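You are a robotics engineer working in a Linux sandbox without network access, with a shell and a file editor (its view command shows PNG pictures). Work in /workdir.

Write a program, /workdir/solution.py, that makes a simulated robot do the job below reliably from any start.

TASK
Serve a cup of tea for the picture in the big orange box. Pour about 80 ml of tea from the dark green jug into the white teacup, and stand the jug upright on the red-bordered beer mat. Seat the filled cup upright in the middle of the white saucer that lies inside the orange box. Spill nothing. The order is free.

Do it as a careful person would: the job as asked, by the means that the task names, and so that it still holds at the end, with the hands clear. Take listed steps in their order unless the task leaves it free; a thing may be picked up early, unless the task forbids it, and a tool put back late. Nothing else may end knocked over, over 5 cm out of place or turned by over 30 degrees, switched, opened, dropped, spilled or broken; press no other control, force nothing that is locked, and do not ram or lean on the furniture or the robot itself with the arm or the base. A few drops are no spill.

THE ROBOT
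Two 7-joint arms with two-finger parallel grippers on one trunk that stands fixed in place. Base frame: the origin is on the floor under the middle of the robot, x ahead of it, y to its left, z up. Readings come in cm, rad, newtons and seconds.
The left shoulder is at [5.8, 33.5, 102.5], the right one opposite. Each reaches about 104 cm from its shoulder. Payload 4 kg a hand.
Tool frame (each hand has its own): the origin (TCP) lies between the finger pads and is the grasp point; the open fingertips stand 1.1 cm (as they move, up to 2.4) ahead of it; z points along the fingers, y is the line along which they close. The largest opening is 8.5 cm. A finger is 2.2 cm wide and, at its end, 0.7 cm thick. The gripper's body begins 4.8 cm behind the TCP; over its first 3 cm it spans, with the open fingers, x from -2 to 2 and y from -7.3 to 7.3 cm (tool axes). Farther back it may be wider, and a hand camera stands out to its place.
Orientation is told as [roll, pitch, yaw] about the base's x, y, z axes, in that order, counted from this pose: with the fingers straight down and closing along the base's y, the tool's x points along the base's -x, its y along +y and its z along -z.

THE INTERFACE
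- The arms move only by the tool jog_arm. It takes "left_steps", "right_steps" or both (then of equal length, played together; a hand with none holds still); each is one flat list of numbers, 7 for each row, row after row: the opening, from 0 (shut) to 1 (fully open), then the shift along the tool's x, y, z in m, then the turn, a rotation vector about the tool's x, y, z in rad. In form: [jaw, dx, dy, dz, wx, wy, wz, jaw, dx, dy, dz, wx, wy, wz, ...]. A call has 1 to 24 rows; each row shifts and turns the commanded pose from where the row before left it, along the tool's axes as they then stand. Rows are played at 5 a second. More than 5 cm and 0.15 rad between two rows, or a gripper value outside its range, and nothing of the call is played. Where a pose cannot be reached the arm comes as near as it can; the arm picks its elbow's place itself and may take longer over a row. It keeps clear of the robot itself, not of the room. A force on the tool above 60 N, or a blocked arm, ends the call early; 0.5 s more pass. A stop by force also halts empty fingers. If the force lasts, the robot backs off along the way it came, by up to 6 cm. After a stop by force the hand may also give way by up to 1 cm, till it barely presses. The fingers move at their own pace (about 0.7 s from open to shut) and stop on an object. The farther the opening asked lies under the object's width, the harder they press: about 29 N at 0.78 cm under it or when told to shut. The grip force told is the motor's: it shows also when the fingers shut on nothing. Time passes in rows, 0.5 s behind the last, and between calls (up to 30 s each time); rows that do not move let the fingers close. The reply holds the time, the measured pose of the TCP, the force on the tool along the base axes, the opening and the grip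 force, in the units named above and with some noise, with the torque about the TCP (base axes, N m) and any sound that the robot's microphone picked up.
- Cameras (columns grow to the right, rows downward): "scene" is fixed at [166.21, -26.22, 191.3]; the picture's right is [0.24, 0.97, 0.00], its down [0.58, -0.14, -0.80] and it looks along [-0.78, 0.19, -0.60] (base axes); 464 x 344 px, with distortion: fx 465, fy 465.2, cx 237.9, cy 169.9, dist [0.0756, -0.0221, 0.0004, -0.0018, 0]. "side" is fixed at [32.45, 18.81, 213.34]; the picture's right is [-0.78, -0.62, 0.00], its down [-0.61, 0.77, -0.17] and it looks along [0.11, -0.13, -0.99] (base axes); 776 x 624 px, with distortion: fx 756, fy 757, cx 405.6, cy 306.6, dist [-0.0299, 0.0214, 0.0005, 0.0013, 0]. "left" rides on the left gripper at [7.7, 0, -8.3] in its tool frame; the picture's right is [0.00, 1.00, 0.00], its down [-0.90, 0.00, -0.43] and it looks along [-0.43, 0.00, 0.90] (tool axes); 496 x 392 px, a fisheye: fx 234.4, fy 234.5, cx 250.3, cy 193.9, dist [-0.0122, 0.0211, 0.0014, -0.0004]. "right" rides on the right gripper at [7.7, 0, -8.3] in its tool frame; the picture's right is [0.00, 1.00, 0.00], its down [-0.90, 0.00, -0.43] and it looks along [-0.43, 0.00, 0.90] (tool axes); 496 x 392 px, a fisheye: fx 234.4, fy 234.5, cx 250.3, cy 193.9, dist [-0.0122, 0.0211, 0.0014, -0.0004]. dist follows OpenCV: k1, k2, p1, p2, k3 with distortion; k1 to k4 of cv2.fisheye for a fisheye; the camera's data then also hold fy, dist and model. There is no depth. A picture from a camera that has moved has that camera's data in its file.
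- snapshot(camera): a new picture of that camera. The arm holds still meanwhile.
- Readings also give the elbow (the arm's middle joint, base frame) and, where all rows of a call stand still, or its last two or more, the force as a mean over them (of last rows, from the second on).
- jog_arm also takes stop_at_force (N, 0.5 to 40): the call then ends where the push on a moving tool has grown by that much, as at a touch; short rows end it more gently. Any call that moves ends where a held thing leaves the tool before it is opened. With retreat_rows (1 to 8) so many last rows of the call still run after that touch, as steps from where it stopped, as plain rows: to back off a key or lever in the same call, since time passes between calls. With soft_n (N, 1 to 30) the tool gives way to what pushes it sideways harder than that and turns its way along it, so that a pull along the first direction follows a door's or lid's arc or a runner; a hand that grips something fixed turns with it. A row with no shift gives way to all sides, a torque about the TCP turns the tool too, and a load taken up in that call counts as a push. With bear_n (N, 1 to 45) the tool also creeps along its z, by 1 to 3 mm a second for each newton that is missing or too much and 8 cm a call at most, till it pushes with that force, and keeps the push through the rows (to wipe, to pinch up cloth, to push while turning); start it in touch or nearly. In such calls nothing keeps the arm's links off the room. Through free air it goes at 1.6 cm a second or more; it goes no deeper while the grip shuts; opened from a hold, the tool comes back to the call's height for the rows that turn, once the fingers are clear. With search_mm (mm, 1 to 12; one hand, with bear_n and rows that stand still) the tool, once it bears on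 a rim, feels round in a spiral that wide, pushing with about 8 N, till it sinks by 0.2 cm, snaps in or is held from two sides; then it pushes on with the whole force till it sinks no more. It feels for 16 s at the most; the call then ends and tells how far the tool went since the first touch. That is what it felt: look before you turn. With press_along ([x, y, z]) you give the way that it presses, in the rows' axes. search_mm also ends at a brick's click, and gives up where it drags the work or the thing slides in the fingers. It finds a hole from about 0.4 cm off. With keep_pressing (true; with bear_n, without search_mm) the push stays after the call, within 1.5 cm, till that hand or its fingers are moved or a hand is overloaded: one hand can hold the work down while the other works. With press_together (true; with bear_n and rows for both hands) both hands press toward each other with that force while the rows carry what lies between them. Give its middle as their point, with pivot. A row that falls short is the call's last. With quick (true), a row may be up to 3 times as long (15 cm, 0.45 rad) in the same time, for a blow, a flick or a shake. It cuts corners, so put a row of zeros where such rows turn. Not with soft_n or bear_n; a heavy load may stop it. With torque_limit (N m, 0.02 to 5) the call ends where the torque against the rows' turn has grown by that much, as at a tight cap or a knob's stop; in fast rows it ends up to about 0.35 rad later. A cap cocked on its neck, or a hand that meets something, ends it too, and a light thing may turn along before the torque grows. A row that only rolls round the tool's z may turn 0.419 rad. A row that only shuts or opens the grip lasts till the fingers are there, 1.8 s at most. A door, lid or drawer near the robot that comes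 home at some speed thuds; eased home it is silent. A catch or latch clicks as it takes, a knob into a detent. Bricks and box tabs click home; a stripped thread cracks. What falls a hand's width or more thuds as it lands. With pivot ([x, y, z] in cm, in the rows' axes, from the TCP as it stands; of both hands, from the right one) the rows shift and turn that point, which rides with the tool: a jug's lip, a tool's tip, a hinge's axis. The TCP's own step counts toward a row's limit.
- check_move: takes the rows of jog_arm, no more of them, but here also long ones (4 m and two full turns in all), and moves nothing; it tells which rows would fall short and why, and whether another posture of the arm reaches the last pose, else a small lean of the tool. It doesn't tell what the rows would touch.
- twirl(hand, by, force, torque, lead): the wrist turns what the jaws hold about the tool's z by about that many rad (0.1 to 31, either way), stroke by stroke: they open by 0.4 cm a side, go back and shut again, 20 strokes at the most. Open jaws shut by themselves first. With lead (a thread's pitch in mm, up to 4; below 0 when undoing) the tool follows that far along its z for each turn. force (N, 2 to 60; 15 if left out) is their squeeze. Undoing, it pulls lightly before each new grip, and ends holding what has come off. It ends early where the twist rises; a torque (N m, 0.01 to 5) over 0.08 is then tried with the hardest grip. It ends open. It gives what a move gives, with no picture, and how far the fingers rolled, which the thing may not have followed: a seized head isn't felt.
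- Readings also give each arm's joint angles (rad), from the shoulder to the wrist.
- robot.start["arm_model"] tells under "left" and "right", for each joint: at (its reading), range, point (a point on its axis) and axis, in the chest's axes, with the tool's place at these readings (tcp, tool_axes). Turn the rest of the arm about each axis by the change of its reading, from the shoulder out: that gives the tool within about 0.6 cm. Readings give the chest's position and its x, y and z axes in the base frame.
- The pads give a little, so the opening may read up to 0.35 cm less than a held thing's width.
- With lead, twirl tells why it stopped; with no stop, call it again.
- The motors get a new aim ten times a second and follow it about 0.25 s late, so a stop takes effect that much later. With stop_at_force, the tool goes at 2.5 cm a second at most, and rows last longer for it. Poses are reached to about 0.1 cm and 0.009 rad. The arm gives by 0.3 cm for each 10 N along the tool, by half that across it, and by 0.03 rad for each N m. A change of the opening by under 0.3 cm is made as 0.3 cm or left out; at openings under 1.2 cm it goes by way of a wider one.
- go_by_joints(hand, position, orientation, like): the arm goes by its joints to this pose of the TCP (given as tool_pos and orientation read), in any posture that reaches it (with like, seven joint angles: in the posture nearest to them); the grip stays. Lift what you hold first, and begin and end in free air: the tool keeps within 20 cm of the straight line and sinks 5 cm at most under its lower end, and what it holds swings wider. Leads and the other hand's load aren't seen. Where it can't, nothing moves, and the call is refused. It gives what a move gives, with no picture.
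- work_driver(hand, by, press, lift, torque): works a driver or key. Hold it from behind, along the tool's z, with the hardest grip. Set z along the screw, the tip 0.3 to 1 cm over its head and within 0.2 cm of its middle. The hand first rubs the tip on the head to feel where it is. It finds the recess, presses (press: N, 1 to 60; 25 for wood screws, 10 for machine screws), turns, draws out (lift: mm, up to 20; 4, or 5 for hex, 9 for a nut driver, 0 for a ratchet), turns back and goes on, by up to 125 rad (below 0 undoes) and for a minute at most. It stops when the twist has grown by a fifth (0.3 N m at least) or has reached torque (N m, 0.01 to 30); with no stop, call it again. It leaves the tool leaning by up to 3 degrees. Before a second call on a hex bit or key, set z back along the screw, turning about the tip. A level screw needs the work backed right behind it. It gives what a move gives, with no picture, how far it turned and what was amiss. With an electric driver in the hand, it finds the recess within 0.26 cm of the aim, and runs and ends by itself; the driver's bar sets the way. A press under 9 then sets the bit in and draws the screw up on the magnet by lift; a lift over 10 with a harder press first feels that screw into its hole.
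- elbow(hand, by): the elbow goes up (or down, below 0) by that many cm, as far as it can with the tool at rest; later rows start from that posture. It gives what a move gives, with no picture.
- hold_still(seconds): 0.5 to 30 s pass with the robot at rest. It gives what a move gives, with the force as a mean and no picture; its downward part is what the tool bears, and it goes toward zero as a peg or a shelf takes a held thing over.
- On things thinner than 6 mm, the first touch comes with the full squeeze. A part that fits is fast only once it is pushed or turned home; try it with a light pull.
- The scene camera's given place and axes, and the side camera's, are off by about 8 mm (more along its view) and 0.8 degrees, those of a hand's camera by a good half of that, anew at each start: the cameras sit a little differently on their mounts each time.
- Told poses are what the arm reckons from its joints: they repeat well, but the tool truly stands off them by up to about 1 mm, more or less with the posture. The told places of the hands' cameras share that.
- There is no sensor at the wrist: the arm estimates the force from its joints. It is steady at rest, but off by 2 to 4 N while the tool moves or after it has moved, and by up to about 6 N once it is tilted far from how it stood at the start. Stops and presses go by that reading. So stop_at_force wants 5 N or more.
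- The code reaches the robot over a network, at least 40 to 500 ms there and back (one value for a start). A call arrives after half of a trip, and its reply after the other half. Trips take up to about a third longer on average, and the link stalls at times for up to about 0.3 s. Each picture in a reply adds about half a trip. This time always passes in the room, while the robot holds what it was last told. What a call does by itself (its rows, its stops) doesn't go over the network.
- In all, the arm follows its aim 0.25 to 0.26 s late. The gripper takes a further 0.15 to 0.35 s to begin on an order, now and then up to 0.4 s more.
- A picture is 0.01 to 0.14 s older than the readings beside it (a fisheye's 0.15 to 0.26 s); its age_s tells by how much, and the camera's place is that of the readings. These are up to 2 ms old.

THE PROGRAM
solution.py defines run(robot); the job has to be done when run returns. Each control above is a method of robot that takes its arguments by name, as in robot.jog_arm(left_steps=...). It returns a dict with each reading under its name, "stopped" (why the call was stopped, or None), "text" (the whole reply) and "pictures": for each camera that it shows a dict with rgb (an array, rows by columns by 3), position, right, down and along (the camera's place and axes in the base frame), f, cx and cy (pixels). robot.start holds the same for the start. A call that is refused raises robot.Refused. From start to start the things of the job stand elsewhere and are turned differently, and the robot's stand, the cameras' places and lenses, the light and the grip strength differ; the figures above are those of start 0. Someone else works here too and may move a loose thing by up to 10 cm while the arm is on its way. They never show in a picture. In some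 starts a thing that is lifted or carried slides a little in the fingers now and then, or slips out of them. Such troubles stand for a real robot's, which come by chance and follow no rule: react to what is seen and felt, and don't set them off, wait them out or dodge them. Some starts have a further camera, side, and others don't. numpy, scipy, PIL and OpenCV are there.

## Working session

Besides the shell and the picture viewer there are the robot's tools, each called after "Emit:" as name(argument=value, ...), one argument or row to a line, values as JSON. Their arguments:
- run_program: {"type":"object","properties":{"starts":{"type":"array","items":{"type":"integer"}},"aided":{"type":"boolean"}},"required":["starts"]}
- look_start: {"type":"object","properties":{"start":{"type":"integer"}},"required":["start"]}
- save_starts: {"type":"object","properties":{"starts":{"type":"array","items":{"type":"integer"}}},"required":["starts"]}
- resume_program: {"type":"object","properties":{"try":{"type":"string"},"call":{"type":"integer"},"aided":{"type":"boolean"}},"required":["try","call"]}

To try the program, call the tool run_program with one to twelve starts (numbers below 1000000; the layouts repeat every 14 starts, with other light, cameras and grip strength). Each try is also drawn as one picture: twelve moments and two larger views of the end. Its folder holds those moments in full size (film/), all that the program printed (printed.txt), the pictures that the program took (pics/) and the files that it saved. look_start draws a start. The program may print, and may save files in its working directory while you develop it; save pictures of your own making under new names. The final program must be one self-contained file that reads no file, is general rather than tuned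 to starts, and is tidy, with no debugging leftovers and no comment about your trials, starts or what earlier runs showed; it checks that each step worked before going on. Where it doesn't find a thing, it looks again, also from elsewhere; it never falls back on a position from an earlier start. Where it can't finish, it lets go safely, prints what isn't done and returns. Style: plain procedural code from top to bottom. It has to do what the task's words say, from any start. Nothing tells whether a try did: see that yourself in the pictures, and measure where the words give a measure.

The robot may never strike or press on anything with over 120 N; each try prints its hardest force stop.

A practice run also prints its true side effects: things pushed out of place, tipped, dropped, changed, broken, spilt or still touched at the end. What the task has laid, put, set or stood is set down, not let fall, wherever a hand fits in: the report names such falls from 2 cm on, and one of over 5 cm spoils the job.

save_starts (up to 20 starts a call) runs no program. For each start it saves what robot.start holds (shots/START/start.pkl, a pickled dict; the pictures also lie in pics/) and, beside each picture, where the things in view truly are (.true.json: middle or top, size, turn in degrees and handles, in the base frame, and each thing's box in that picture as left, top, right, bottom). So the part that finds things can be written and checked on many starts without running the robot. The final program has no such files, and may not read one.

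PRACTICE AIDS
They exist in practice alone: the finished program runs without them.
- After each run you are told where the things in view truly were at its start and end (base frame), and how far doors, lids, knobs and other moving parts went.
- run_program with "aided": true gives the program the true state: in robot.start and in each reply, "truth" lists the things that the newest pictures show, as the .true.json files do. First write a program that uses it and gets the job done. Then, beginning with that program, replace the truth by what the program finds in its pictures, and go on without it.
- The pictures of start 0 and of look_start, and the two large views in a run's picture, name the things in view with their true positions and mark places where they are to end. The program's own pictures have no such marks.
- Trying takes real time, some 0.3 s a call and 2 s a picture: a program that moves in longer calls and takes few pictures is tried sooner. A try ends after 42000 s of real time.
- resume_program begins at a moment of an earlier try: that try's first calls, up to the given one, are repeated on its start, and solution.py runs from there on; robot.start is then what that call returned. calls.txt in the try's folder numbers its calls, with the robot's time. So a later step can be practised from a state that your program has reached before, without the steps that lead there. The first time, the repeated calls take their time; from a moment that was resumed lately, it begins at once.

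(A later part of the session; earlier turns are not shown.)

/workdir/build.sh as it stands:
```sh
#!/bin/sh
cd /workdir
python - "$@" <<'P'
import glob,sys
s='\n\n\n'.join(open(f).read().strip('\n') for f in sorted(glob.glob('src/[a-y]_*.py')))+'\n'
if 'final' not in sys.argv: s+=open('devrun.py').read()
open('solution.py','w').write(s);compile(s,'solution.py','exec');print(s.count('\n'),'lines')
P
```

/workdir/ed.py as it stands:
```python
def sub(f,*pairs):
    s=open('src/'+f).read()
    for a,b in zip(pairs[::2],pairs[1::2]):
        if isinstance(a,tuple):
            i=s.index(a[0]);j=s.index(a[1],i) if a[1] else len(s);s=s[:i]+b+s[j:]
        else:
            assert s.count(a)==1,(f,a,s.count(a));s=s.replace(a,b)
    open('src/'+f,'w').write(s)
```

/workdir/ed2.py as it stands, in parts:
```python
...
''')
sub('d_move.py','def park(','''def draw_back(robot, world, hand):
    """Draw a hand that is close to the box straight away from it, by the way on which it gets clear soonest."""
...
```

```bash
cd /workdir && sed -n 420,860p solution.py
```

```text
        via[rows[score > best[rows]]] = trial[score > best[rows]]
        best[rows] = np.maximum(best[rows], score)
    length = np.linalg.norm((via - here)[:, :2], axis=1) + np.linalg.norm((goal - via)[:, :2], axis=1)
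    plans = dict(plans, cost=plans["cost"] + length / 60 + np.abs(goal - here)[:, 3] / 4)
    return carry_on(world, hand, name, rows_of(plans, best > -50), np.stack([via, goal], 1)[best > -50])


def with_turns(plans, step=0.3, count=12):
    """Each plan once for every yaw that the thing may be turned to, and those yaws."""
    turns = np.arange(-count, count + 1) * step
    plans = rows_of(plans, np.repeat(np.arange(len(plans["room"])), len(turns)))
    return plans, plans["way"][:, -1, 3] + np.resize(turns, len(plans["room"]))


def backing_off(tools):
    """Rows of poses in which the hand draws back along its fingers, then rises over the height of the things."""
    back = tools[:, None] @ shift(z=-np.linspace(0, STAND_OFF, 5)[1:])
    rise = np.maximum(COUNTER_Z + CLEAR_HEIGHT + 2.5 - back[:, -1:, 2, 3], 0)
    return np.concatenate([back, shift(z=rise * [0.5, 1.0]) @ back[:, -1:]], 1)


def plan_pick(world, hand, name, use):
    """Ways to take the thing and lift it a little; "first" is the posture at the stand-off."""
    choices, cost = grasps(name, use)
    tools = world[name] @ choices
    which, joints = postures(world["arms"][hand], tools, world["joints"][hand])
    plans = {"grasp": choices[which], "cost": cost[which], "joints": joints, "taking": joints,
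             "room": np.full(len(which), PLENTY), "way": np.tile(station_of(world[name]), (len(which), 1, 1))}
    plans = follow(world, hand, plans, backing_off(tools[which]), name)
    plans["first"], plans["joints"] = plans["joints"], plans.pop("taking")
    plans["cost"] = plans["cost"] + np.abs(plans["first"] - world["joints"][hand]).max(1) / 8
    plans = carry_on(world, hand, name, plans, plans["way"] + [0, 0, CARRY_HEIGHT, 0, 0])
    return dict(plans, way=plans["way"][:, 1:])


def plan_from_hand(world, hand, grasp):
    """The one plan that begins with the thing as it is held now."""
    here = station_of(world["tool"][hand] @ np.linalg.inv(grasp))
    return {"grasp": grasp[None], "cost": np.zeros(1), "joints": world["joints"][hand][None],
            "room": np.full(1, PLENTY), "way": here[None, None]}


def plan_pour(world, hand, plans):
    """Go on to the cup, tip the jug over it as far as may be needed, and right it again."""
    plans, yaw = with_turns(plans)
    plans = best_of(carry_low(world, hand, "jug", plans, pour_station(world["cup"], yaw, 0.0)), 400)
    plans["righted"] = plans["joints"]
    plans = carry_on(world, hand, "jug", plans, pour_station(world["cup"], plans["way"][:, -1, 3, None], POUR_TIP[1:]))
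    plans["joints"], plans["way"] = plans.pop("righted"), plans["way"][:, :1 - len(POUR_TIP)]
    return plans


def plan_release(world, hand, name, plans, z):
    """Go on down to that height, let go and back off."""
    down = plans["way"][:, -1:].copy()
    down[..., 2] = z
    plans = carry_on(world, hand, name, plans, down)
    return follow(world, hand, plans, backing_off(pose_at(plans["way"][:, -1]) @ plans["grasp"]), name)


def plan_put(world, hand, name, plans, place, turned=None):
    """Go on to a place (x, y, z) on the counter and stand the thing there, turned any way unless a yaw is given."""
    plans, yaw = with_turns(plans)
    if turned is not None:
        near = np.abs(wrap(yaw - turned)) < 0.2
        plans, yaw = rows_of(plans, near), (yaw + wrap(turned - yaw))[near]
    plans = carry_low(world, hand, name, plans, stations(place[0], place[1], place[2] + CARRY_HEIGHT, yaw))
    return plan_release(world, hand, name, plans, place[2])


def plan_seat(world, hand, plans, seat, corners=()):
    """Go on by these corners to the seat, turning the cup on each leg as needed, and let go there."""
    for corner in [*corners, seat[:2]]:
        plans, yaw = with_turns(best_of(plans, 100), 0.3, 2)
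        plans["cost"] = plans["cost"] + np.abs(yaw - plans["way"][:, -1, 3]) / 3
        plans = carry_on(world, hand, "cup", plans, stations(*corner, COUNTER_Z + SERVE_HEIGHT, yaw)[:, None])
    return plan_release(world, hand, "cup", plans, seat[2])


def levelled(arm, paths, grasp, places=None):
    """The postures near these paths in which the held thing stands upright, at those places if any are given."""
    joints, grasp = paths.reshape(-1, 7), grasp.repeat(paths.shape[1], 0)
    for _ in range(2 if places is None else 6):
        thing = forward(arm, joints)[0] @ np.linalg.inv(grasp)
        goal = upright(*(thing[:, :3, 3] if places is None else places.reshape(-1, 3)).T, yaw_of(thing)) @ grasp
        joints = joints + np.clip(joint_step(arm, joints, goal, 3e-3), -0.4, 0.4)
    return joints.reshape(paths.shape)


def path_room(world, hand, paths, grasp):
    """Spare room along paths of the joints on which the cup is carried upright."""
    joints = (paths[:, :-1, None] + np.diff(paths, axis=1)[:, :, None] * [[1 / 3], [2 / 3], [1]]).reshape(-1, 7)
    room, tool = arm_room(world, hand, joints)
    cup = tool @ np.linalg.inv(grasp).repeat(len(joints) // len(paths), 0)
    room = np.minimum(room, hand_room(world, tool, "cup", cup))
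    room = np.minimum(room, np.minimum(5 - 25 * tilt_of(cup), cup[:, 2, 3] - COUNTER_Z - SERVE_HEIGHT + 2))
    places = cup[:, :3, 3].reshape(len(paths), -1, 3)
    strides = np.linalg.norm(np.diff(places, axis=1, prepend=places[:, :1]), axis=2)
    return np.minimum(room.reshape(len(paths), -1), 14 - 2 * strides)


def plan_detour(world, hand, plans, seat, side):
    """Go on to the seat by the joints, past the robot's own body. Straight paths are bent till one has room."""
    if not len(plans["room"]):
        return plans
    arm, count = world["arms"][hand], 400
    kinds, kind = np.unique(plans["grasp"], axis=0, return_inverse=True)
    over = stations(*seat[:2], COUNTER_Z + SERVE_HEIGHT, CHANCE.uniform(-np.pi, np.pi, 600))
    which, joints = postures(arm, pose_at(over) @ kinds[np.arange(600) % len(kinds)], world["joints"][hand], 4)
    ends = {"grasp": kinds[which % len(kinds)], "kind": which % len(kinds), "joints": joints, "over": joints,
            "way": over[which, None], "room": np.full(len(which), PLENTY)}
    ends = plan_release(world, hand, "cup", ends, seat[2])
    first, last = np.nonzero(kind.reshape(-1, 1) == ends["kind"])
    length = np.linalg.norm(plans["joints"][first] - ends["over"][last], axis=1)
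    pairs = np.argsort(length * CHANCE.uniform(1, 2, len(length)))[:count]
    plans, ends = rows_of(plans, first[pairs]), rows_of(ends, last[pairs])
    if not len(pairs):
        return plans
    part = np.linspace(0, 1, 11)[:, None]
    plans.update(path=plans["joints"][:, None] + (ends["over"] - plans["joints"])[:, None] * part,
                 way=np.concatenate([plans["way"], ends["way"]], 1), room=np.minimum(plans["room"], ends["room"]),
                 cost=plans["cost"] + 3, rating=np.full(len(pairs), -np.inf), least=np.zeros(len(pairs)))
    here, edge = plans["way"][0, -3, :3], apply(world["box"], np.array([[-9.0, side * BOX_HALF, SERVE_HEIGHT]]))[0]
    there = ends["way"][0, 0, :3]
    bulge = edge - (here + there) / 2 + CHANCE.uniform(0, 30, (len(pairs), 1, 1)) * [0, 0, 1]
    places = here + (there - here) * part + 4 * part * (1 - part) * bulge
    plans["path"][:, 1:-1] = levelled(arm, plans["path"], plans["grasp"], places)[:, 1:-1]
    for turn in range(64):
        size = (len(plans["room"]), 1, 1)
        window = np.exp(-((part - CHANCE.uniform(0, 1, size)) / CHANCE.uniform(0.1, 0.5, size)) ** 2)
        trial = plans["path"] + window * CHANCE.normal(size=size[:2] + (7,)) * CHANCE.uniform(0.02, 0.3, size)
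        trial[:, 1:-1] = levelled(arm, 0.8 * trial[:, 1:-1] + 0.1 * (trial[:, :-2] + trial[:, 2:]), plans["grasp"])
        trial[:, ::10] = plans["path"][:, ::10]
        room = path_room(world, hand, trial, plans["grasp"])
        rating = np.minimum(room - 2, 0).sum(1) + room.min(1) - np.square(np.diff(trial, axis=1)).sum((1, 2))
        better = rating > plans["rating"]
        for key, value in (("path", trial), ("rating", rating), ("least", room.min(1))):
            plans[key][better] = value[better]
        if turn % 8 == 7:
            plans = rows_of(plans, np.resize(np.argsort(-plans["rating"])[:max(count >> 2 + turn // 8, 4)], 160))
    plans["room"] = np.minimum(plans["room"], plans["least"])
    return rows_of(plans, plans["room"] > world["margin"])


def plan_serve(world, hand, plans, seat):
    """Go on round the box's front edge, low if there is room for that, and seat the cup."""
    if not len(plans["room"]):
        return plans
    here = plans["way"][0, -1]
    x, y, z = apply(np.linalg.inv(world["box"]), here[None, :3])[0]
    corners = apply(world["box"], np.c_[ROUND_THE_EDGE * [1, np.sign(y)], np.zeros(4)])[:, :2]
    if x > 0 and abs(y) > BOX_HALF and z < SERVE_HEIGHT:
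        turned, yaw = with_turns(best_of(plans, 60), 0.3, 9)
        turned = carry_low(world, hand, "cup", turned, stations(*corners[0], here[2], yaw))
        served = plan_seat(world, hand, turned, seat, corners)
    else:
        ahead = (ROUND_THE_EDGE[:, 1] < abs(y) - 1) & (x < 0)
        served = plan_seat(world, hand, plans, seat, [here[:2], *corners[ahead]])
    if len(served["room"]):
        return served
    raised = plans["way"][:, -1:].copy()
    raised[..., 2] = max(here[2], COUNTER_Z + SERVE_HEIGHT)
    return plan_detour(world, hand, carry_on(world, hand, "cup", plans, raised), seat, np.sign(y))


def goal_of(world, job):
    """Where (x, y, z) the foot of the job's thing is to stand."""
    if job["onto"] is None:
        return job["place"]
    return world[job["onto"]][:3, 3] + [0, 0, MAT_HEIGHT if job["onto"] == "mat" else SAUCER_WELL]


def plan_job(world, hand, job, plans):
    """Go on from the lifted thing to the end of the job."""
    if job["use"] == "serve":
        return plan_serve(world, hand, plans, goal_of(world, job))
    plans = best_of(plans, 60)
    if job["use"] == "pour":
        plans = best_of(plan_pour(world, hand, plans), 40)
    return plan_put(world, hand, job["thing"], plans, goal_of(world, job), job.get("yaw"))


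def choose(plans):
    """The best of the plans, or None."""
    return rows_of(plans, np.argmax(merit(plans))) if len(plans["room"]) else None


def wants_tea(world):
    return world["ml"] < ENOUGH_ML and world["tipped"] < POUR_TIP[-1]


def next_goal(world):
    """What is to be done next, or None."""
    if wants_tea(world):
        return {"thing": "jug", "use": "pour", "onto": "mat"}
    if apart(world["jug"], world["mat"]) > ON_MAT:
        return {"thing": "jug", "use": "move", "onto": "mat"}
    if apart(world["cup"], world["saucer"]) > ON_SAUCER:
        return {"thing": "cup", "use": "serve", "onto": "saucer"}
    return None


def parking(world, hand):
    """A folded posture that is swung away from the counter, the trunk and the other arm."""
    joints = np.array([(turn, -0.2, 0.0, 1.55, 0.0, 1.75, 0.0) for turn in np.linspace(-2.8, 2.8, 57)])
    room, tool = arm_room(dict(world, joints={}), hand, joints)
    behind = -apply(np.linalg.inv(world["box"]), tool[:, :3, 3])[:, 0]
    outward = tool[:, 1, 3] * np.sign(world["arms"][hand]["points"][0, 1])
    return joints[np.argmax(behind + 0.8 * outward - 100 * (np.minimum(room, hand_room(world, tool)) < 2))]


def left_to(world, hand):
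    """The world as it will be once the other arm is parked."""
    return dict(world, joints={hand: world["joints"][hand], other(hand): parking(world, other(hand))})


def with_hand(world, job):
    """The job with the hand that does it best and that hand's plan, or None."""
    found = []
    for hand in HANDS:
        free = left_to(world, hand)
        plan = choose(plan_job(free, hand, job, plan_pick(free, hand, job["thing"], job["use"])))
        found += [dict(job, hand=hand, plan=plan)] if plan else []
    return max(found, key=lambda option: merit(option["plan"]), default=None)


def direct_job(world, goal):
    """A job that meets the goal. If the hand that pours cannot reach the mat, it puts the jug back."""
    job = with_hand(world, goal)
    if job is None and goal["use"] == "pour":
        return with_hand(world, dict(goal, onto=None, place=world["jug"][:3, 3]))
    return job


def rearrangements(world, goal):
    """Jobs that stand the cup, or the jug if the goal is about that, on a free spot near by; the nearest first."""
    side = np.sign((np.linalg.inv(world["box"]) @ world["jug"])[1, 3])
    x, y = np.mgrid[7:26:6, 40:77:6].reshape(2, -1)
    spots = world["box"] @ shift(x, side * y)
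    spots = spots[overhang(world, spots[:, :3, 3]) < 0.5]
    beside = {"cup": "jug", "jug": "cup"} if goal["thing"] == "jug" else {"cup": "jug"}
    free = {hand: left_to(world, hand) for hand in HANDS}
    picks = {(name, hand): best_of(plan_pick(free[hand], hand, name, "move"), 30) for name in beside for hand in HANDS}
    options = [(apart(spot, world[name]) + 8 * (name == "jug"), name, spot) for name in beside for spot in spots
               if min(apart(spot, world[beside[name]]) - 3, apart(spot, world["mat"])) > 11]
    for _, name, spot in sorted(options, key=lambda option: option[0]):
        job = {"thing": name, "use": "move", "onto": None, "place": spot[:3, 3]}
        for hand in HANDS:
            plans = plan_put(free[hand], hand, name, picks[name, hand], job["place"])
            for _ in range(4 if name == goal["thing"] else 1):
                plan = choose(plans)
                if plan:
                    yield dict(job, hand=hand, plan=plan, yaw=plan["way"][-1, 3])
                    plans = rows_of(plans, np.abs(wrap(plans["way"][:, -1, 3] - plan["way"][-1, 3])) > 0.8)


def next_job(world):
    """The job to do now: straight for the next goal, else one that makes that possible with room to spare."""
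    goal = next_goal(world)
    for margin in (0.6, 0.0):
        job = direct_job(dict(world, margin=margin), goal) or direct_job(dict(world, margin=0.7 * margin), goal)
        if job:
            return job
        for job in rearrangements(dict(world, margin=margin), goal):
            if direct_job({**world, "margin": 1.5 * margin, job["thing"]: pose_at(job["plan"]["way"][-1])}, goal):
                return job
    world["lost"] |= {"jug", "cup"}
    raise Trouble(f"the arms find no way to handle the {goal['thing']}")


def plan_lift(world, hand, rise, touching):
    """Tool poses in which the open hand rises by that much: straight up at first, then aslant if the arm needs that."""
    (x, y), z = np.mgrid[-1:2, -1:2].reshape(2, 9, 1), np.linspace(0, rise, 9)[1:]
    aside = np.maximum(z - 4.5, 0)
    tools = shift(x * aside, y * aside, z) @ world["tool"][hand]
    plans = {"tools": tools, "joints": np.tile(world["joints"][hand], (9, 1)), "room": np.zeros(9),
             "cost": np.hypot(x, y)[:, 0]}
    return choose(follow(dict(world, margin=-np.inf), hand, plans, tools, touching))["tools"]


def plan_vantage(world, hand, target, leans, distance):
    """Postures from which the hand's camera sees the target past the box, and how good each is."""
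    heading, lean = (np.radians(values.ravel()) for values in np.meshgrid(np.arange(0, 360, 20), leans))
    tools = shift(*target) @ leaning_hand(heading, lean) @ shift(z=-distance)
    clear = np.flatnonzero(line_of_sight(world, (tools @ world["seat"][hand])[:, :3, 3], target + [0, 0, 4]) > 4)
    which, joints = postures(world["arms"][hand], tools[clear], world["joints"][hand])
    room, tool = arm_room(world, hand, joints)
    room = np.minimum(room, hand_room(world, tool))
    cost = np.abs(joints - world["joints"][hand]).max(1) / 2 + 4 * np.abs(lean[clear][which] - np.radians(leans[0]))
    return joints[room > 1.5], (np.minimum(room, 5) - cost)[room > 1.5]


def joint_route(world, hand, goal, spare=0.5):
    """Postures through which the empty hand gets to the goal posture in straight lines of its joints.

    They are sought round the straight line, and on the way by which the arm came.
    """
    arm, start = world["arms"][hand], world["joints"][hand]

    def room_at(joints):
        room, tool = arm_room(world, hand, joints, steady=False)
        lowest = (apply(tool, HAND_BALLS[:, :3])[..., 2] - HAND_BALLS[:, 3]).min(1)
        return np.minimum(np.minimum(room, hand_room(world, tool) / 2 - 1.0), lowest - COUNTER_Z - CLEAR_HEIGHT + 1)

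    def is_clear(a, b):
        part = np.linspace(0, 1, int(np.abs(b - a).max() / 0.025) + 2)[:, None]
        joints = a + (b - a) * part
        needed = np.minimum(spare, np.min([room - 0.3 + 5 * np.abs(joints - end).max(1) for end, room in ends], 0))
        return (room_at(joints) >= needed).all()

    ends = [(end, room_at(end[None])[0]) for end in (start, goal)]
    if is_clear(start, goal):
        return [goal]
    visited = np.array(world["visited"][hand][-16:-1] or [start])
    for count, tries in ((300, 600), (60, 600), (1200, 2000)):
        nodes = start + (goal - start) * CHANCE.uniform(-0.1, 1.1, (count, 1)).clip(0, 1)
        nodes = np.clip(nodes + CHANCE.normal(size=(count, 7)) * CHANCE.uniform(0.1, 0.9, (count, 1)),
                        arm["low"] + 0.15, arm["high"] - 0.15)
        nodes = nodes[room_at(nodes) > spare + 0.5][:count // 3]
        nodes = np.r_[[start, goal], visited[room_at(visited) > spare], nodes]
        lengths = np.linalg.norm((nodes[:, None] - nodes) * [1.5, 1.5, 1, 1, 0.7, 0.7, 0.5], axis=2) ** 1.2 + 0.3
        clear = set()
        for _ in range(tries):
            before = dijkstra(lengths, indices=1, return_predecessors=True)[1]
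            route = [0]
            while route[-1] > 1 or len(route) == 1:
                route.append(before[route[-1]])
            if route[-1] < 0:
                break
            for a, b in zip(route, route[1:]):
                if (a, b) not in clear and not is_clear(nodes[a], nodes[b]):
                    lengths[a, b] = lengths[b, a] = 0
                    break
                clear.add((a, b))
            else:
                return list(nodes[route[1:]])
    return None


# ---------------------------------------------------------------- moving

OPEN, SHUT = 1.0, 0.0


def take_in(world, reply):
    """Note the readings of a reply."""
    for hand in HANDS:
        if hand + "_tool_pos" in reply:
            tool = shift(*reply[hand + "_tool_pos"])
            tool[:3, :3] = Rotation.from_euler("xyz", reply[hand + "_orientation"]).as_matrix()
            world["tool"][hand] = tool @ FINGERS_DOWN
            world["joints"][hand] = np.array(reply[hand + "_joint angles"])
            world["width"][hand] = reply[hand + "_width"]
            if all(np.abs(world["joints"][hand] - last).max() > 0.05 for last in world["visited"][hand][-1:]):
                world["visited"][hand].append(world["joints"][hand])
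    if reply.get("heard"):
        print("Heard:", reply["heard"])
    return reply


def play(robot, world, hand, poses, **options):
    """Move the tool through the poses, a row for each. Returns why it was stopped, or None."""
    for first in range(0, len(poses), 24):
        rows, last = [], world["tool"][hand]
        for pose in poses[first:first + 24]:
            step = np.linalg.inv(last) @ pose
            rows += [world["jaw"][hand], *(step[:3, 3] / 100), *rotation_vector(step)]
            last = pose
        reply = take_in(world, robot.jog_arm(**{hand + "_steps": [float(x) for x in rows]}, **options))
        if reply["stopped"]:
            return reply["stopped"]
        if miss(world["tool"][hand], last) > 2.0:
            raise Trouble(f"the {hand} hand fell short of its aim")
    return None


def glide(robot, world, hand, poses, step=1.5, turn=0.06, **options):
    """Move the tool in straight lines through the poses, if the arm has room for that."""
    rows, last = [], world["tool"][hand]
    for pose in poses:
        rows += list(between(last, pose, step, turn))
        last = pose
    stopped = play(robot, world, hand, rows, **options)
    if stopped:
        raise Trouble(f"the {hand} hand was stopped: {stopped}")


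def set_jaw(robot, world, hand, opening):
    world["jaw"][hand] = opening
    play(robot, world, hand, [world["tool"][hand]] * 5)


def swing(robot, world, hand, end):
    """Bring the arm to a posture in a straight line of its joints; in short steps, so that it keeps to that line."""
    begin = world["joints"][hand]
    places = forward(world["arms"][hand], np.linspace(begin, end, 21))[0][:, :3, 3]
    sweep = 20 * np.linalg.norm(np.diff(places, axis=0), axis=1).max()
    count = int(np.ceil(max(np.abs(end - begin).max() / 0.5, sweep / 18)))
    for k in range(1, count + 1):
        joints = begin + (end - begin) * k / count
        (tool,), (points,), _ = forward(world["arms"][hand], joints[None])
        angles = Rotation.from_matrix((tool @ FINGERS_DOWN)[:3, :3]).as_euler("xyz")
        reply = take_in(world, robot.go_by_joints(hand=hand, position=tool[:3, 3].tolist(),
                                                  orientation=angles.tolist(), like=joints.tolist()))
        if reply["stopped"] or np.linalg.norm(reply[hand + "_elbow"] - points[3]) > 3.5:
            raise Trouble(f"the {hand} arm did not reach its posture: {reply['stopped']}")


def travel(robot, world, hand, goal):
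    """Bring the empty hand to a posture, round whatever is in the way: widely if it can, and anew if refused."""
    for spare in (3.0, 1.5, 0.5, -0.2, -0.8):
        route = joint_route(world, hand, goal, spare)
        if route:
            with contextlib.suppress(robot.Refused):
                for end in route:
                    swing(robot, world, hand, end)
                return
    raise Trouble(f"no clear way for the {hand} arm")


def draw_back(robot, world, hand):
    """Draw a hand that is close to the box straight away from it, by the way on which it gets clear soonest."""
    way, heading = np.meshgrid(np.arange(13.0), np.arange(16) * np.pi / 8)
    tools = shift(way * np.cos(heading), way * np.sin(heading)) @ world["tool"][hand]
    gaps = gap_to_box(world["box"], apply(tools, HAND_BALLS[:, :3])) - HAND_BALLS[:, 3]
    lack = np.square(np.minimum(gaps - 6, 0)).sum(-1)
    best = lack.sum(1).argmin()
    if lack[best, 0] > 0:
        glide(robot, world, hand, [tools[best, lack[best].argmin()]], step=0.8)


def park(robot, world, hand):
    if np.abs(parking(world, hand) - world["joints"][hand]).max() > 0.25:
        travel(robot, world, hand, parking(world, hand))


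# ---------------------------------------------------------------- seeing
# A model of a thing is a list of cues. A cue is a line of points on the thing, with two offsets
# across that line as the camera sees it; the colour at the first offset should exceed that at the
# second in a given sense. Colours are logarithms, so exposure and colour cast drop out.
```

```bash
cd /workdir && sed -n 1195,1650p solution.py
```

```text
    rim = z[np.argmin((slope / light[z > 5.5][0]).mean(1) * (z > 5.6))]
    return ML_PER_CM * (EMPTY_DEPTH - rim + level)


# ---------------------------------------------------------------- looking

THINGS = ("jug", "cup", "mat", "saucer")
# Each thing's rim: its radius, its height, and how steeply (the sine) a view must come down on it to be of use.
RIMS = {"jug": (JUG_RADIUS, JUG_HEIGHT, 0.6), "cup": (CUP_RADIUS, CUP_HEIGHT, 0.5),
        "mat": (MAT_SIDE / 2, MAT_HEIGHT, 0.45), "saucer": (SAUCER_RADIUS, SAUCER_HEIGHT, 0.45)}
# Where to look, in the box's frame: beside the box, and inside it.
COUNTER_SPOTS = np.array([(18, 56, 0), (30, 48, 0), (10, 70, 0), (32, 70, 0), (6, 44, 0), (18, -56, 0), (18, 56, 0)])
BOX_SPOTS = np.array([(11, 0, 0), (14, 6, 0), (14, -6, 0), (22, 0, 0)]) + [0, 0, BOX_FLOOR]


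def body_balls(world):
    """Balls that cover the whole robot."""
    return np.concatenate([rest_of_robot(world, hand) for hand in HANDS])


def fixed_view(robot, world, camera):
    """A new view from a fixed camera, with the robot itself hidden."""
    return hide(read_view(robot.snapshot(camera=camera)["pictures"][camera]), body_balls(world))


def locate_box(robot, world):
    """Find the box in all cameras' pictures, or else draw the hands back and look again; get the hands clear of it."""
    for _ in range(4):
        close = [hide(hand_view(robot, world, hand), body_balls(world)) for hand in HANDS]
        fixed = {camera: fixed_view(robot, world, camera) for camera in world["fixed_cameras"]}
        box, score = find_box(close + list(fixed.values()))
        if score > 2.5:
            seen = settle(lambda poses: box_score([fixed["scene"]], poses, 1.0, 3.0),
                          box, [1.5, 1.5, 0, 0, 0, 0.02], 80)
            world.update(box=box, rough_box=box, box_views=close, watch=(fixed["scene"], seen))
            world["lost"].discard("box")
            for hand in HANDS:
                draw_back(robot, world, hand)
            return
        for hand in HANDS:
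            glide(robot, world, hand, [shift(-3) @ world["tool"][hand]], step=0.5, stop_at_force=6)
    raise Trouble("the orange box is not to be found")


def check_box(robot, world):
    """The box stands loose. It has moved if its outline is no longer where the fixed camera saw it."""
    (first, box), now = world["watch"], fixed_view(robot, world, "scene")
    depth = np.minimum(first["depth"], now["depth"])
    before, after = (box_score([dict(view, depth=depth)], box[None], 1.0, 2.0)[0] for view in (first, now))
    if after < 0.6 * before - 0.1:
        world["lost"] |= {"box", "saucer"}
        raise Trouble("the box has been moved")


def hand_view(robot, world, hand):
    """A new view from the hand's camera, from where that truly sits."""
    view = read_view(robot.snapshot(camera=hand)["pictures"][hand])
    return dict(view, eye=view["eye"] @ np.linalg.inv(world["seat"][hand]) @ world["true_seat"][hand])


def doubt_of(view, name, places):
    """How poorly the view tells about the thing at these places: the farther and the flatter, the worse."""
    _, height, steep = RIMS[name]
    offset = view["eye"][:3, 3] - places[..., :3, 3] - [0, 0, height]
    distance = np.linalg.norm(offset, axis=-1)
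    return np.where(offset[..., 2] > steep * distance, distance ** 2 / np.maximum(offset[..., 2], 1), np.inf)


def in_sight(world, view, name, places, doubt):
    """At which of these places the view would show the thing with less than that doubt, and not behind the box."""
    points = places[:, :3, 3] + [0, 0, 2]
    return (doubt_of(view, name, places) < doubt) & (line_of_sight(world, view["eye"][:3, 3], points) > 0.8)


def plain_to_see(world, view, name):
    """Whether the view would show all of the thing well if it still stood where it did."""
    outline = world[name] @ shift(*ring(RIMS[name][0], 0.0, 8)[0].T)
    seen = agreement(view, body_cues(name, 0.35), world[name][None])[1]
    return seen.min() > 0.9 and in_sight(world, view, name, outline, 55).all()


def search_areas(world, name, gone):
    """Where the thing may stand (where it stood, round there, if lost anywhere) and how sure a find there must be."""
    if name in world:
        for half, sure in ((0.61, 0.8 * SURE[name]), (13, SURE[name] + 0.1 * (not gone))):
            yield places_round(world[name], (-half, half), (-half, half), world[name][2, 3]), sure
    if name in world["lost"] and name != "saucer":
        yield places_round(world["box"], (-4, 52), (-96, 96), COUNTER_Z), SURE[name] + 0.02
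    if name in world["lost"] and name in ("cup", "saucer"):
        z = COUNTER_Z + BOX_FLOOR + SAUCER_WELL * (name == "cup")
        yield places_round(world["box"], (3, 36), (-20, 20), z), SURE[name]


def note_thing(world, view, name):
    """Bring a thing's pose up to date from a view; if it should be plain to see and isn't, it counts as lost."""
    lost = name in world["lost"]
    gone, pose, margin = lost or plain_to_see(world, view, name), None, 0.0
    for places, sure in search_areas(world, name, gone):
        places = places[in_sight(world, view, name, places, 80 if lost else 60)]
        if len(places) and margin < 0.15:
            found, score = find(view, name, places)
            if score - sure > margin and doubt_of(view, name, found) < 85:
                pose, margin = found, score - sure
    if pose is None:
        world["lost"] |= {name} if gone else set()
        return
    doubt = doubt_of(view, name, pose)
    moved = name not in world or apart(pose, world[name]) > 0.6 + doubt / 25
    if moved or doubt < world["doubt"][name] + 10:
        world["doubt"][name] = doubt
    else:
        pose = world[name]
    if name in HANDLES:
        earlier = 0.0 if name not in world else votes_for(world[name]) / 10 if moved else world["votes"][name]
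        world["votes"][name] = votes = earlier + handle_votes(view, name, pose)
        pose = upright(*pose[:3, 3], TURNS[votes.argmax()])
    world[name] = pose
    world["lost"].discard(name)


def note_things(world, view):
    """Look for all things but the held one. The robot and what it holds hide them; jug and cup hide the mat."""
    held = world["held"] and world["held"]["thing"]
    balls = [body_balls(world)] + [placed(BALLS[held], held_pose(world)) for _ in BALLS.keys() & {held}]
    for name in THINGS:
        if name == "mat":
            balls += [placed(BALLS[tall], world[tall]) for tall in BALLS.keys() - world["lost"] - {held}]
        if name != held:
            note_thing(world, hide(view, np.concatenate(balls)), name)


def look(robot, world, hand):
    view = hand_view(robot, world, hand)
    if world["held"]:
        check_grip(world, view)
    note_things(world, view)
    return view


def look_round(robot, world, hand):
    """Look at the things and at the box. A view from the empty hand also helps to place the box."""
    check_box(robot, world)
    view = look(robot, world, hand)
    if not world["held"]:
        world["box_views"].append(hide(view, body_balls(world)))
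        world["box"] = fit_box(world["box_views"], world["box"], world["rough_box"])
    return view


def held_pose(world):
    return world["tool"][world["held"]["hand"]] @ np.linalg.inv(world["held"]["grasp"])


def check_grip(world, view):
    """Allow for a small slide of the held thing. The cup's is seen; the jug tapers, so the opening tells of it."""
    held = world["held"]
    pose, score = fit_rim(view, held["thing"], held_pose(world))
    offset = (np.linalg.inv(held_pose(world)) @ pose)[:3, 3]
    narrowed = held["width"] - world["width"][held["hand"]]
    if held["thing"] == "jug":
        slide = np.array([0, 0, min(held["slid"] - narrowed / JUG_TAPER, 0)])
        amiss = abs(narrowed) > 0.2 or (score > 0.28 and np.linalg.norm(offset[:2]) > 1.2)
    else:
        slide = offset - held.setdefault("offset", offset)
        amiss = abs(narrowed) > 0.6 or score < 0.25
    if amiss:
        raise Trouble(f"the {held['thing']} has slid in the fingers")
    if np.linalg.norm(slide) > 0.35:
        held["grasp"] = shift(*-slide) @ held["grasp"]
        held["slid"] += np.linalg.norm(slide)


def look_at(robot, world, target):
    """Bring a hand's camera to where it sees the target well, each time from another side; returns the view, if any."""
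    inside = target[2] > COUNTER_Z + 3
    leans, distance = ((52, 40, 64), 22) if inside else ((12, 27, 42), 32)
    options = []
    for hand in HANDS:
        joints, scores = plan_vantage(left_to(world, hand), hand, target, leans, distance)
        options += [(score + CHANCE.uniform(0, 1) + (hand == world["hand"]), hand, posture)
                    for posture, score in zip(joints, scores)]
    if not options:
        return None
    _, hand, posture = max(options, key=lambda option: option[0])
    take_turn(robot, world, hand)
    travel(robot, world, hand, posture)
    return look_round(robot, world, hand)


def take_turn(robot, world, hand):
    """Get the other arm out of this one's way."""
    world["hand"] = hand
    park(robot, world, other(hand))


def survey(robot, world):
    """Look for whatever is lost: where it was last seen, then from place to place."""
    for name in THINGS:
        targets = list(apply(world["box"], BOX_SPOTS if name == "saucer" else COUNTER_SPOTS))
        for target in [world[name][:3, 3]] + targets if name in world else targets:
            if name in world["lost"]:
                look_at(robot, world, target)
    if world["lost"]:
        raise Trouble("not to be found: " + ", ".join(sorted(world["lost"])))


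def look_back(robot, world):
    """A last look at the jug, round whose foot the mat has to show."""
    view = look_at(robot, world, world["jug"][:3, 3])
    if view:
        view, cues = hide(view, np.r_[body_balls(world), placed(BALLS["jug"], world["jug"])]), body_cues("mat", 0.2)
        pose = settle(lambda poses: rated(view, cues, poses), world["mat"], [0.25, 0.25, 0, 0, 0, 0.03], 100)
        score, seen = np.mean(agreement(view, cues, pose[None]), (1, 2))
        if score < 0.42 * min(2 * seen, 1):
            world["lost"].add("mat")


# ---------------------------------------------------------------- handling

GRIP_WIDTHS = {"jug": (6.25, 7.0), "cup": (7.5, 8.35)}


def pick(robot, world, job):
    """Take the job's thing, with a look at it on the way in, and lift it a little."""
    hand, name, grasp = job["hand"], job["thing"], job["plan"]["grasp"]
    planned = world[name]
    travel(robot, world, hand, job["plan"]["first"])
    for short, glance in ((4.5, look_round), (0.0, look)):
        glance(robot, world, hand)
        turned = abs(yaw_of(np.linalg.inv(planned) @ world[name]))
        if name in world["lost"] or apart(world[name], planned) > 1.1 or turned > 0.25:
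            raise Trouble(f"the {name} does not stand as it did")
        tool = world[name] @ grasp
        if short:
            glide(robot, world, hand, [tool @ shift(z=-STAND_OFF)])
        glide(robot, world, hand, [tool @ shift(z=-short)], step=0.5, stop_at_force=9)
    set_jaw(robot, world, hand, SHUT)
    world["held"] = {"hand": hand, "thing": name, "grasp": grasp, "width": world["width"][hand], "slid": 0.0,
                     "trail": [world["joints"][hand]]}
    if not GRIP_WIDTHS[name][0] < world["width"][hand] < GRIP_WIDTHS[name][1]:
        raise Trouble(f"the fingers did not shut on the {name}'s body")
    look(robot, world, hand)
    glide(robot, world, hand, [shift(z=CARRY_HEIGHT) @ world["tool"][hand]], step=0.5)
    world["held"]["trail"] = [world["joints"][hand]]


def can_stand(world, pose):
    """Whether a thing held at this pose can be set straight down: beside the box, where the counter is known to be."""
    _, y, z = (np.linalg.inv(world["box"]) @ pose)[:3, 3]
    return overhang(world, pose[None, :3, 3])[0] < 1.0 and abs(y) > BOX_HALF + 4 and z < 6


def legs_of(world, job):
    """The way from here up to the pour or the setting down, in short legs: rows of tool poses, then any postures."""
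    plan, here = job["plan"], station_of(held_pose(world))
    way = plan["way"][:-3 if job["use"] == "pour" else -2 if "path" in plan else -1].copy()
    way[0] = [*here[:3], way[0, 3] + wrap(here[3] - way[0, 3]), 0.0]
    tools = pose_at(spread(way[None], 1.2, 0.05)[0]) @ world["held"]["grasp"]
    return np.array_split(tools, np.ceil(len(tools) / 8)) + list(plan.get("path", [])[1:])


def layout(world, job):
    """What a job's plan rests on: where the other things stand, and how far the held one has slid."""
    slid = world["held"]["slid"] if world["held"] else 0.0
    return np.array([world[name] for name in THINGS if name != job["thing"]] + [shift(2 * slid)])


def carry(robot, world, job):
    """Carry the held thing on, with a look after each leg; plan anew when something has moved."""
    hand, held = job["hand"], world["held"]
    needed = {job["onto"], "cup" if job["use"] == "pour" else None}
    legs = legs_of(world, job)
    for _ in range(80):
        look_round(robot, world, hand)
        if held["slid"] > 0.8 and can_stand(world, held_pose(world)):
            raise Trouble(f"the {job['thing']} has slid in the fingers")
        if world["lost"] & needed:
            raise Trouble("no longer in sight: " + ", ".join(sorted(world["lost"])))
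        moved = apart(layout(world, job), job["layout"]).max()
        if moved > 0.8:
            plan = choose(plan_job(dict(world, margin=-0.7), hand, job, plan_from_hand(world, hand, held["grasp"])))
            if plan:
                job.update(plan=plan, layout=layout(world, job))
                legs = legs_of(world, job)
            elif moved > 1.6:
                raise Trouble(f"no way on with the {job['thing']}")
        if not legs:
            return
        leg = legs.pop(0)
        if leg.ndim == 1:
            swing(robot, world, hand, leg)
        else:
            glide(robot, world, hand, leg, step=2.0, turn=0.1)
        held["trail"].append(world["joints"][hand])
    raise Trouble(f"the way with the {job['thing']} does not end")


def tip_jug(robot, world, tip, pace):
    """Tip the held jug about its lip over the cup, at that pace (rad a row)."""
    held, now = world["held"], tilt_of(held_pose(world))
    tips = np.linspace(now, tip, int(abs(tip - now) / pace) + 2)[1:]
    glide(robot, world, held["hand"], pose_at(pour_station(*held["pouring"], tips)) @ held["grasp"], step=2.0, turn=0.1)


def pour(robot, world, hand):
    """Tip the jug in small steps, watching the tea rise in the cup, then right it and measure."""
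    cup, tip = world["cup"], max(world["tipped"] - 0.1, np.radians(25))
    world["held"]["pouring"] = cup, yaw_of(held_pose(world))
    tip_jug(robot, world, 0.0, 0.035)
    tip_jug(robot, world, tip, 0.035)
    while True:
        view = look(robot, world, hand)
        if "cup" in world["lost"] or apart(world["cup"], cup) > 1.0:
            raise Trouble("the cup has shifted during the pour")
        world["ml"] = tea_in_cup(view, world["cup"], world["ml"])
        lacking = WANTED_ML - AFTERFLOW_ML - world["ml"]
        if lacking < 3 or tip >= POUR_TIP[-1]:
            break
        step = np.clip(0.7 * lacking / ML_PER_RAD, 0.015, 0.13)
        world["tipped"] = tip = min(max(tip, world["tipped"]) + step, POUR_TIP[-1])
        tip_jug(robot, world, tip, 0.014)
        world["ml"] += ML_PER_RAD * step * (world["ml"] > 0)
        robot.hold_still(seconds=2.0)
    tip_jug(robot, world, 0.0, 0.04)
    robot.hold_still(seconds=1.0)
    world["ml"] = tea_in_cup(look(robot, world, hand), world["cup"], world["ml"])


def still_holds(robot, world):
    """Whether the fingers, once they have come to rest, are still round the held thing's body."""
    take_in(world, robot.hold_still(seconds=1.0))
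    return world["width"][world["held"]["hand"]] > GRIP_WIDTHS[world["held"]["thing"]][0] - 1.2


def set_down(robot, world, z):
    """Lower the held thing, unless it has slipped out, till it stands at about that height, and open the fingers."""
    hand, held = world["held"]["hand"], world["held"]
    lowest = shift(z=z - 0.8 - held_pose(world)[2, 3]) @ world["tool"][hand]
    for _ in range(2):
        if held_pose(world)[2, 3] > z + 0.3 and still_holds(robot, world):
            play(robot, world, hand, between(world["tool"][hand], lowest, 0.12), stop_at_force=6)
    world[held["thing"]] = upright(*held_pose(world)[:2, 3], z, yaw_of(held_pose(world)))
    world["votes"][held["thing"]] = votes_for(held_pose(world))
    world["doubt"][held["thing"]], world["held"] = np.inf, None
    world["lost"].add(held["thing"])
    set_jaw(robot, world, hand, OPEN)


def put(robot, world, job):
    """Stand the held thing on its goal, draw the hand back and see how it stands."""
    hand, goal = job["hand"], goal_of(world, job)
    over = upright(*goal[:2], held_pose(world)[2, 3], yaw_of(held_pose(world)))
    low = upright(*goal + [0, 0, 1.2], yaw_of(over))
    glide(robot, world, hand, [over, low] @ world["held"]["grasp"], step=0.5)
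    set_down(robot, world, goal[2])
    glide(robot, world, hand, backing_off(world["tool"][hand][None])[0, [3, -1]], step=1.0)
    view = look(robot, world, hand)
    if job["use"] == "serve":
        world["spilt_ml"] = world["ml"] - tea_in_cup(view, world["cup"], world["ml"])


def do_job(robot, world, job):
    job["layout"] = layout(world, job)
    take_turn(robot, world, job["hand"])
    pick(robot, world, job)
    carry(robot, world, job)
    if job["use"] == "pour":
        for _ in range(3):
            if wants_tea(world):
                pour(robot, world, job["hand"])
        job.update(use="move", plan=dict(job["plan"], way=job["plan"]["way"][-4:]))
        carry(robot, world, job)
    put(robot, world, job)


def let_go(robot, world):
    """Stand whatever is still held where it is safe, and lift the open hand clear of the things."""
    hand, held = world["hand"], world["held"]
    if held:
        if "pouring" in held and tilt_of(held_pose(world)) > 0.05 and world["width"][hand] > 5:
            tip_jug(robot, world, 0.0, 0.06)
        while held["trail"] and not can_stand(world, held_pose(world)) and still_holds(robot, world):
            swing(robot, world, hand, held["trail"].pop())
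        in_box = abs((np.linalg.inv(world["box"]) @ held_pose(world))[1, 3]) < BOX_HALF
        set_down(robot, world, COUNTER_Z + (BOX_FLOOR + SAUCER_WELL) * in_box)
    rise = max(COUNTER_Z + CLEAR_HEIGHT + 2 - world["tool"][hand][2, 3], 7.0 * bool(held))
    if rise > 1:
        glide(robot, world, hand, plan_lift(world, hand, rise, held and held["thing"]))


# ---------------------------------------------------------------- the whole job

def begin(robot):
    """All that is known about the robot and the room, as it is at the start."""
    world = {"arms": {hand: read_arm(robot.start, hand) for hand in HANDS}, "visited": {hand: [] for hand in HANDS},
             "joints": {}, "tool": {}, "width": {}, "jaw": dict.fromkeys(HANDS, OPEN), "hand": HANDS[0],
             "fixed_cameras": sorted(set(robot.start["pictures"]) - set(HANDS)), "seat": {}, "true_seat": {},
             "lost": {"box", *THINGS}, "doubt": {}, "votes": {}, "held": None,
             "ml": 0.0, "spilt_ml": 0.0, "tipped": 0.0}
    take_in(world, robot.start)
    for hand in HANDS:
        view = read_view(robot.start["pictures"][hand])
        world["seat"][hand] = seat = np.linalg.inv(world["tool"][hand]) @ view["eye"]
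        world["true_seat"][hand] = np.linalg.inv(camera_error(dict(view, eye=seat))) @ seat
    return world


def work(robot, world):
    """Do job after job till a last look at jug and mat shows nothing left to do, or the same trouble keeps coming."""
    looked_back, troubles = False, []
    for _ in range(30):
        try:
            let_go(robot, world)
            if "box" in world["lost"]:
                locate_box(robot, world)
            survey(robot, world)
            if next_goal(world):
                job = next_job(world)
                print(f"The {job['hand']} hand is to {job['use']} the {job['thing']}.")
                do_job(robot, world, job)
            elif looked_back:
                return
            else:
                looked_back = True
                look_back(robot, world)
        except (Trouble, robot.Refused) as trouble:
            print("Trouble:", trouble)
            troubles.append(str(trouble))
            if troubles.count(str(trouble)) > 5:
                return


def left_undone(world):
    def stands_on(name, base, within):
        return not world["lost"] & {name, base} and apart(world[name], world[base]) < within

    checks = {f"the cup holds about {world['ml']:.0f} ml of tea": abs(world["ml"] - WANTED_ML) < 12,
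              "the cup seems to have lost tea on its way": world["spilt_ml"] < 12,
              "the jug does not stand on the beer mat": stands_on("jug", "mat", ON_MAT),
              "the cup does not sit in the middle of the saucer": stands_on("cup", "saucer", ON_SAUCER)}
    return [fault for fault, good in checks.items() if not good]


def run(robot):
    world = begin(robot)
    work(robot, world)
    try:
        let_go(robot, world)
        if "box" in world:
            park(robot, world, world["hand"])
    except (Trouble, robot.Refused) as trouble:
        print("Trouble:", trouble)
    faults = left_undone(world)
    print("Not done: " + "; ".join(faults) if faults else f"Done, with about {world['ml']:.0f} ml of tea in the cup.")
```

```bash
cd /workdir && python - <<'P'
from ed import sub
sub('d_move.py', '"""Move the tool in straight lines through the poses, if the arm has room for that."""', '"""Move the tool in straight lines through the poses."""')
P
./build.sh final && python -m pyflakes solution.py 2>&1 | head; sleep 420; tail -n 2 /tmp/f1.txt | cut -c1-190; tail -n 5 /tmp/f2.txt | cut -c1-190; pgrep -af fake.py
```

```text
1648 lines
python3.13: No module named pyflakes
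24 left move cup. | [h-14 l44 r4.0 o0 to [ 7. 52.]] | left pour jug. | [h-156 l32 r3.2 o0] | right serve cup. | [h-14 l44 r0.7 o15] | Done, with about 76 ml of tea in cup. t=348 cpu=78 low 0
38 left move cup. | [h-14 l44 r4.0 o0 to [ 7. 52.]] | left pour jug. | [h-156 l32 r3.2 o0] | left serve cup. | [h-14 l58 r0.8D o0] | Done, with about 76 ml of tea in cup. t=283 cpu=88 low 0.
6 left pour jug. | [h180 l32 r3.3 o0] | right serve cup. | [h-180 l44 r1.0 o15] | Done, with about 76 ml of tea in cup. t=301 cpu=45 low -1.0 jug 0.2 cup 0.1 ('survey/look_at/travel/travel/s
7 left pour jug. | [h-156 l26 r3.3 o0] | left serve cup. | [h-14 l58 r1.0D o0] | Done, with about 76 ml of tea in cup. t=270 cpu=48 low 2.2 jug 0.2 cup 0.2 ('look_back/look_at/travel/travel/
8 left pour jug. | [h180 l32 r2.1 o0] | left serve cup. | [h-165 l44 r1.0D o-5] | Done, with about 76 ml of tea in cup. t=286 cpu=20 low -3.7 jug 0.1 cup 0.2 ('look_back/look_at/travel/trave
11 left pour jug. | [h-168 l26 r3.2 o-9] | left move cup. | [h-45 l44 r4.0 o0 to [ 7. 40.]] | left serve cup. | [h-44 l58 r0.6D o-0] | {sp0.5} | Done, with about 76 ml of tea in cup. t=290 c
12 left pour jug. | [h-167 l32 r3.3 o0] | left serve cup. | [h-180 l44 r1.0D o-5] | Done, with about 76 ml of tea in cup. t=268 cpu=24 low 0.7 jug 0.2 cup 0.2 ('survey/look_at/take_turn/park
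```

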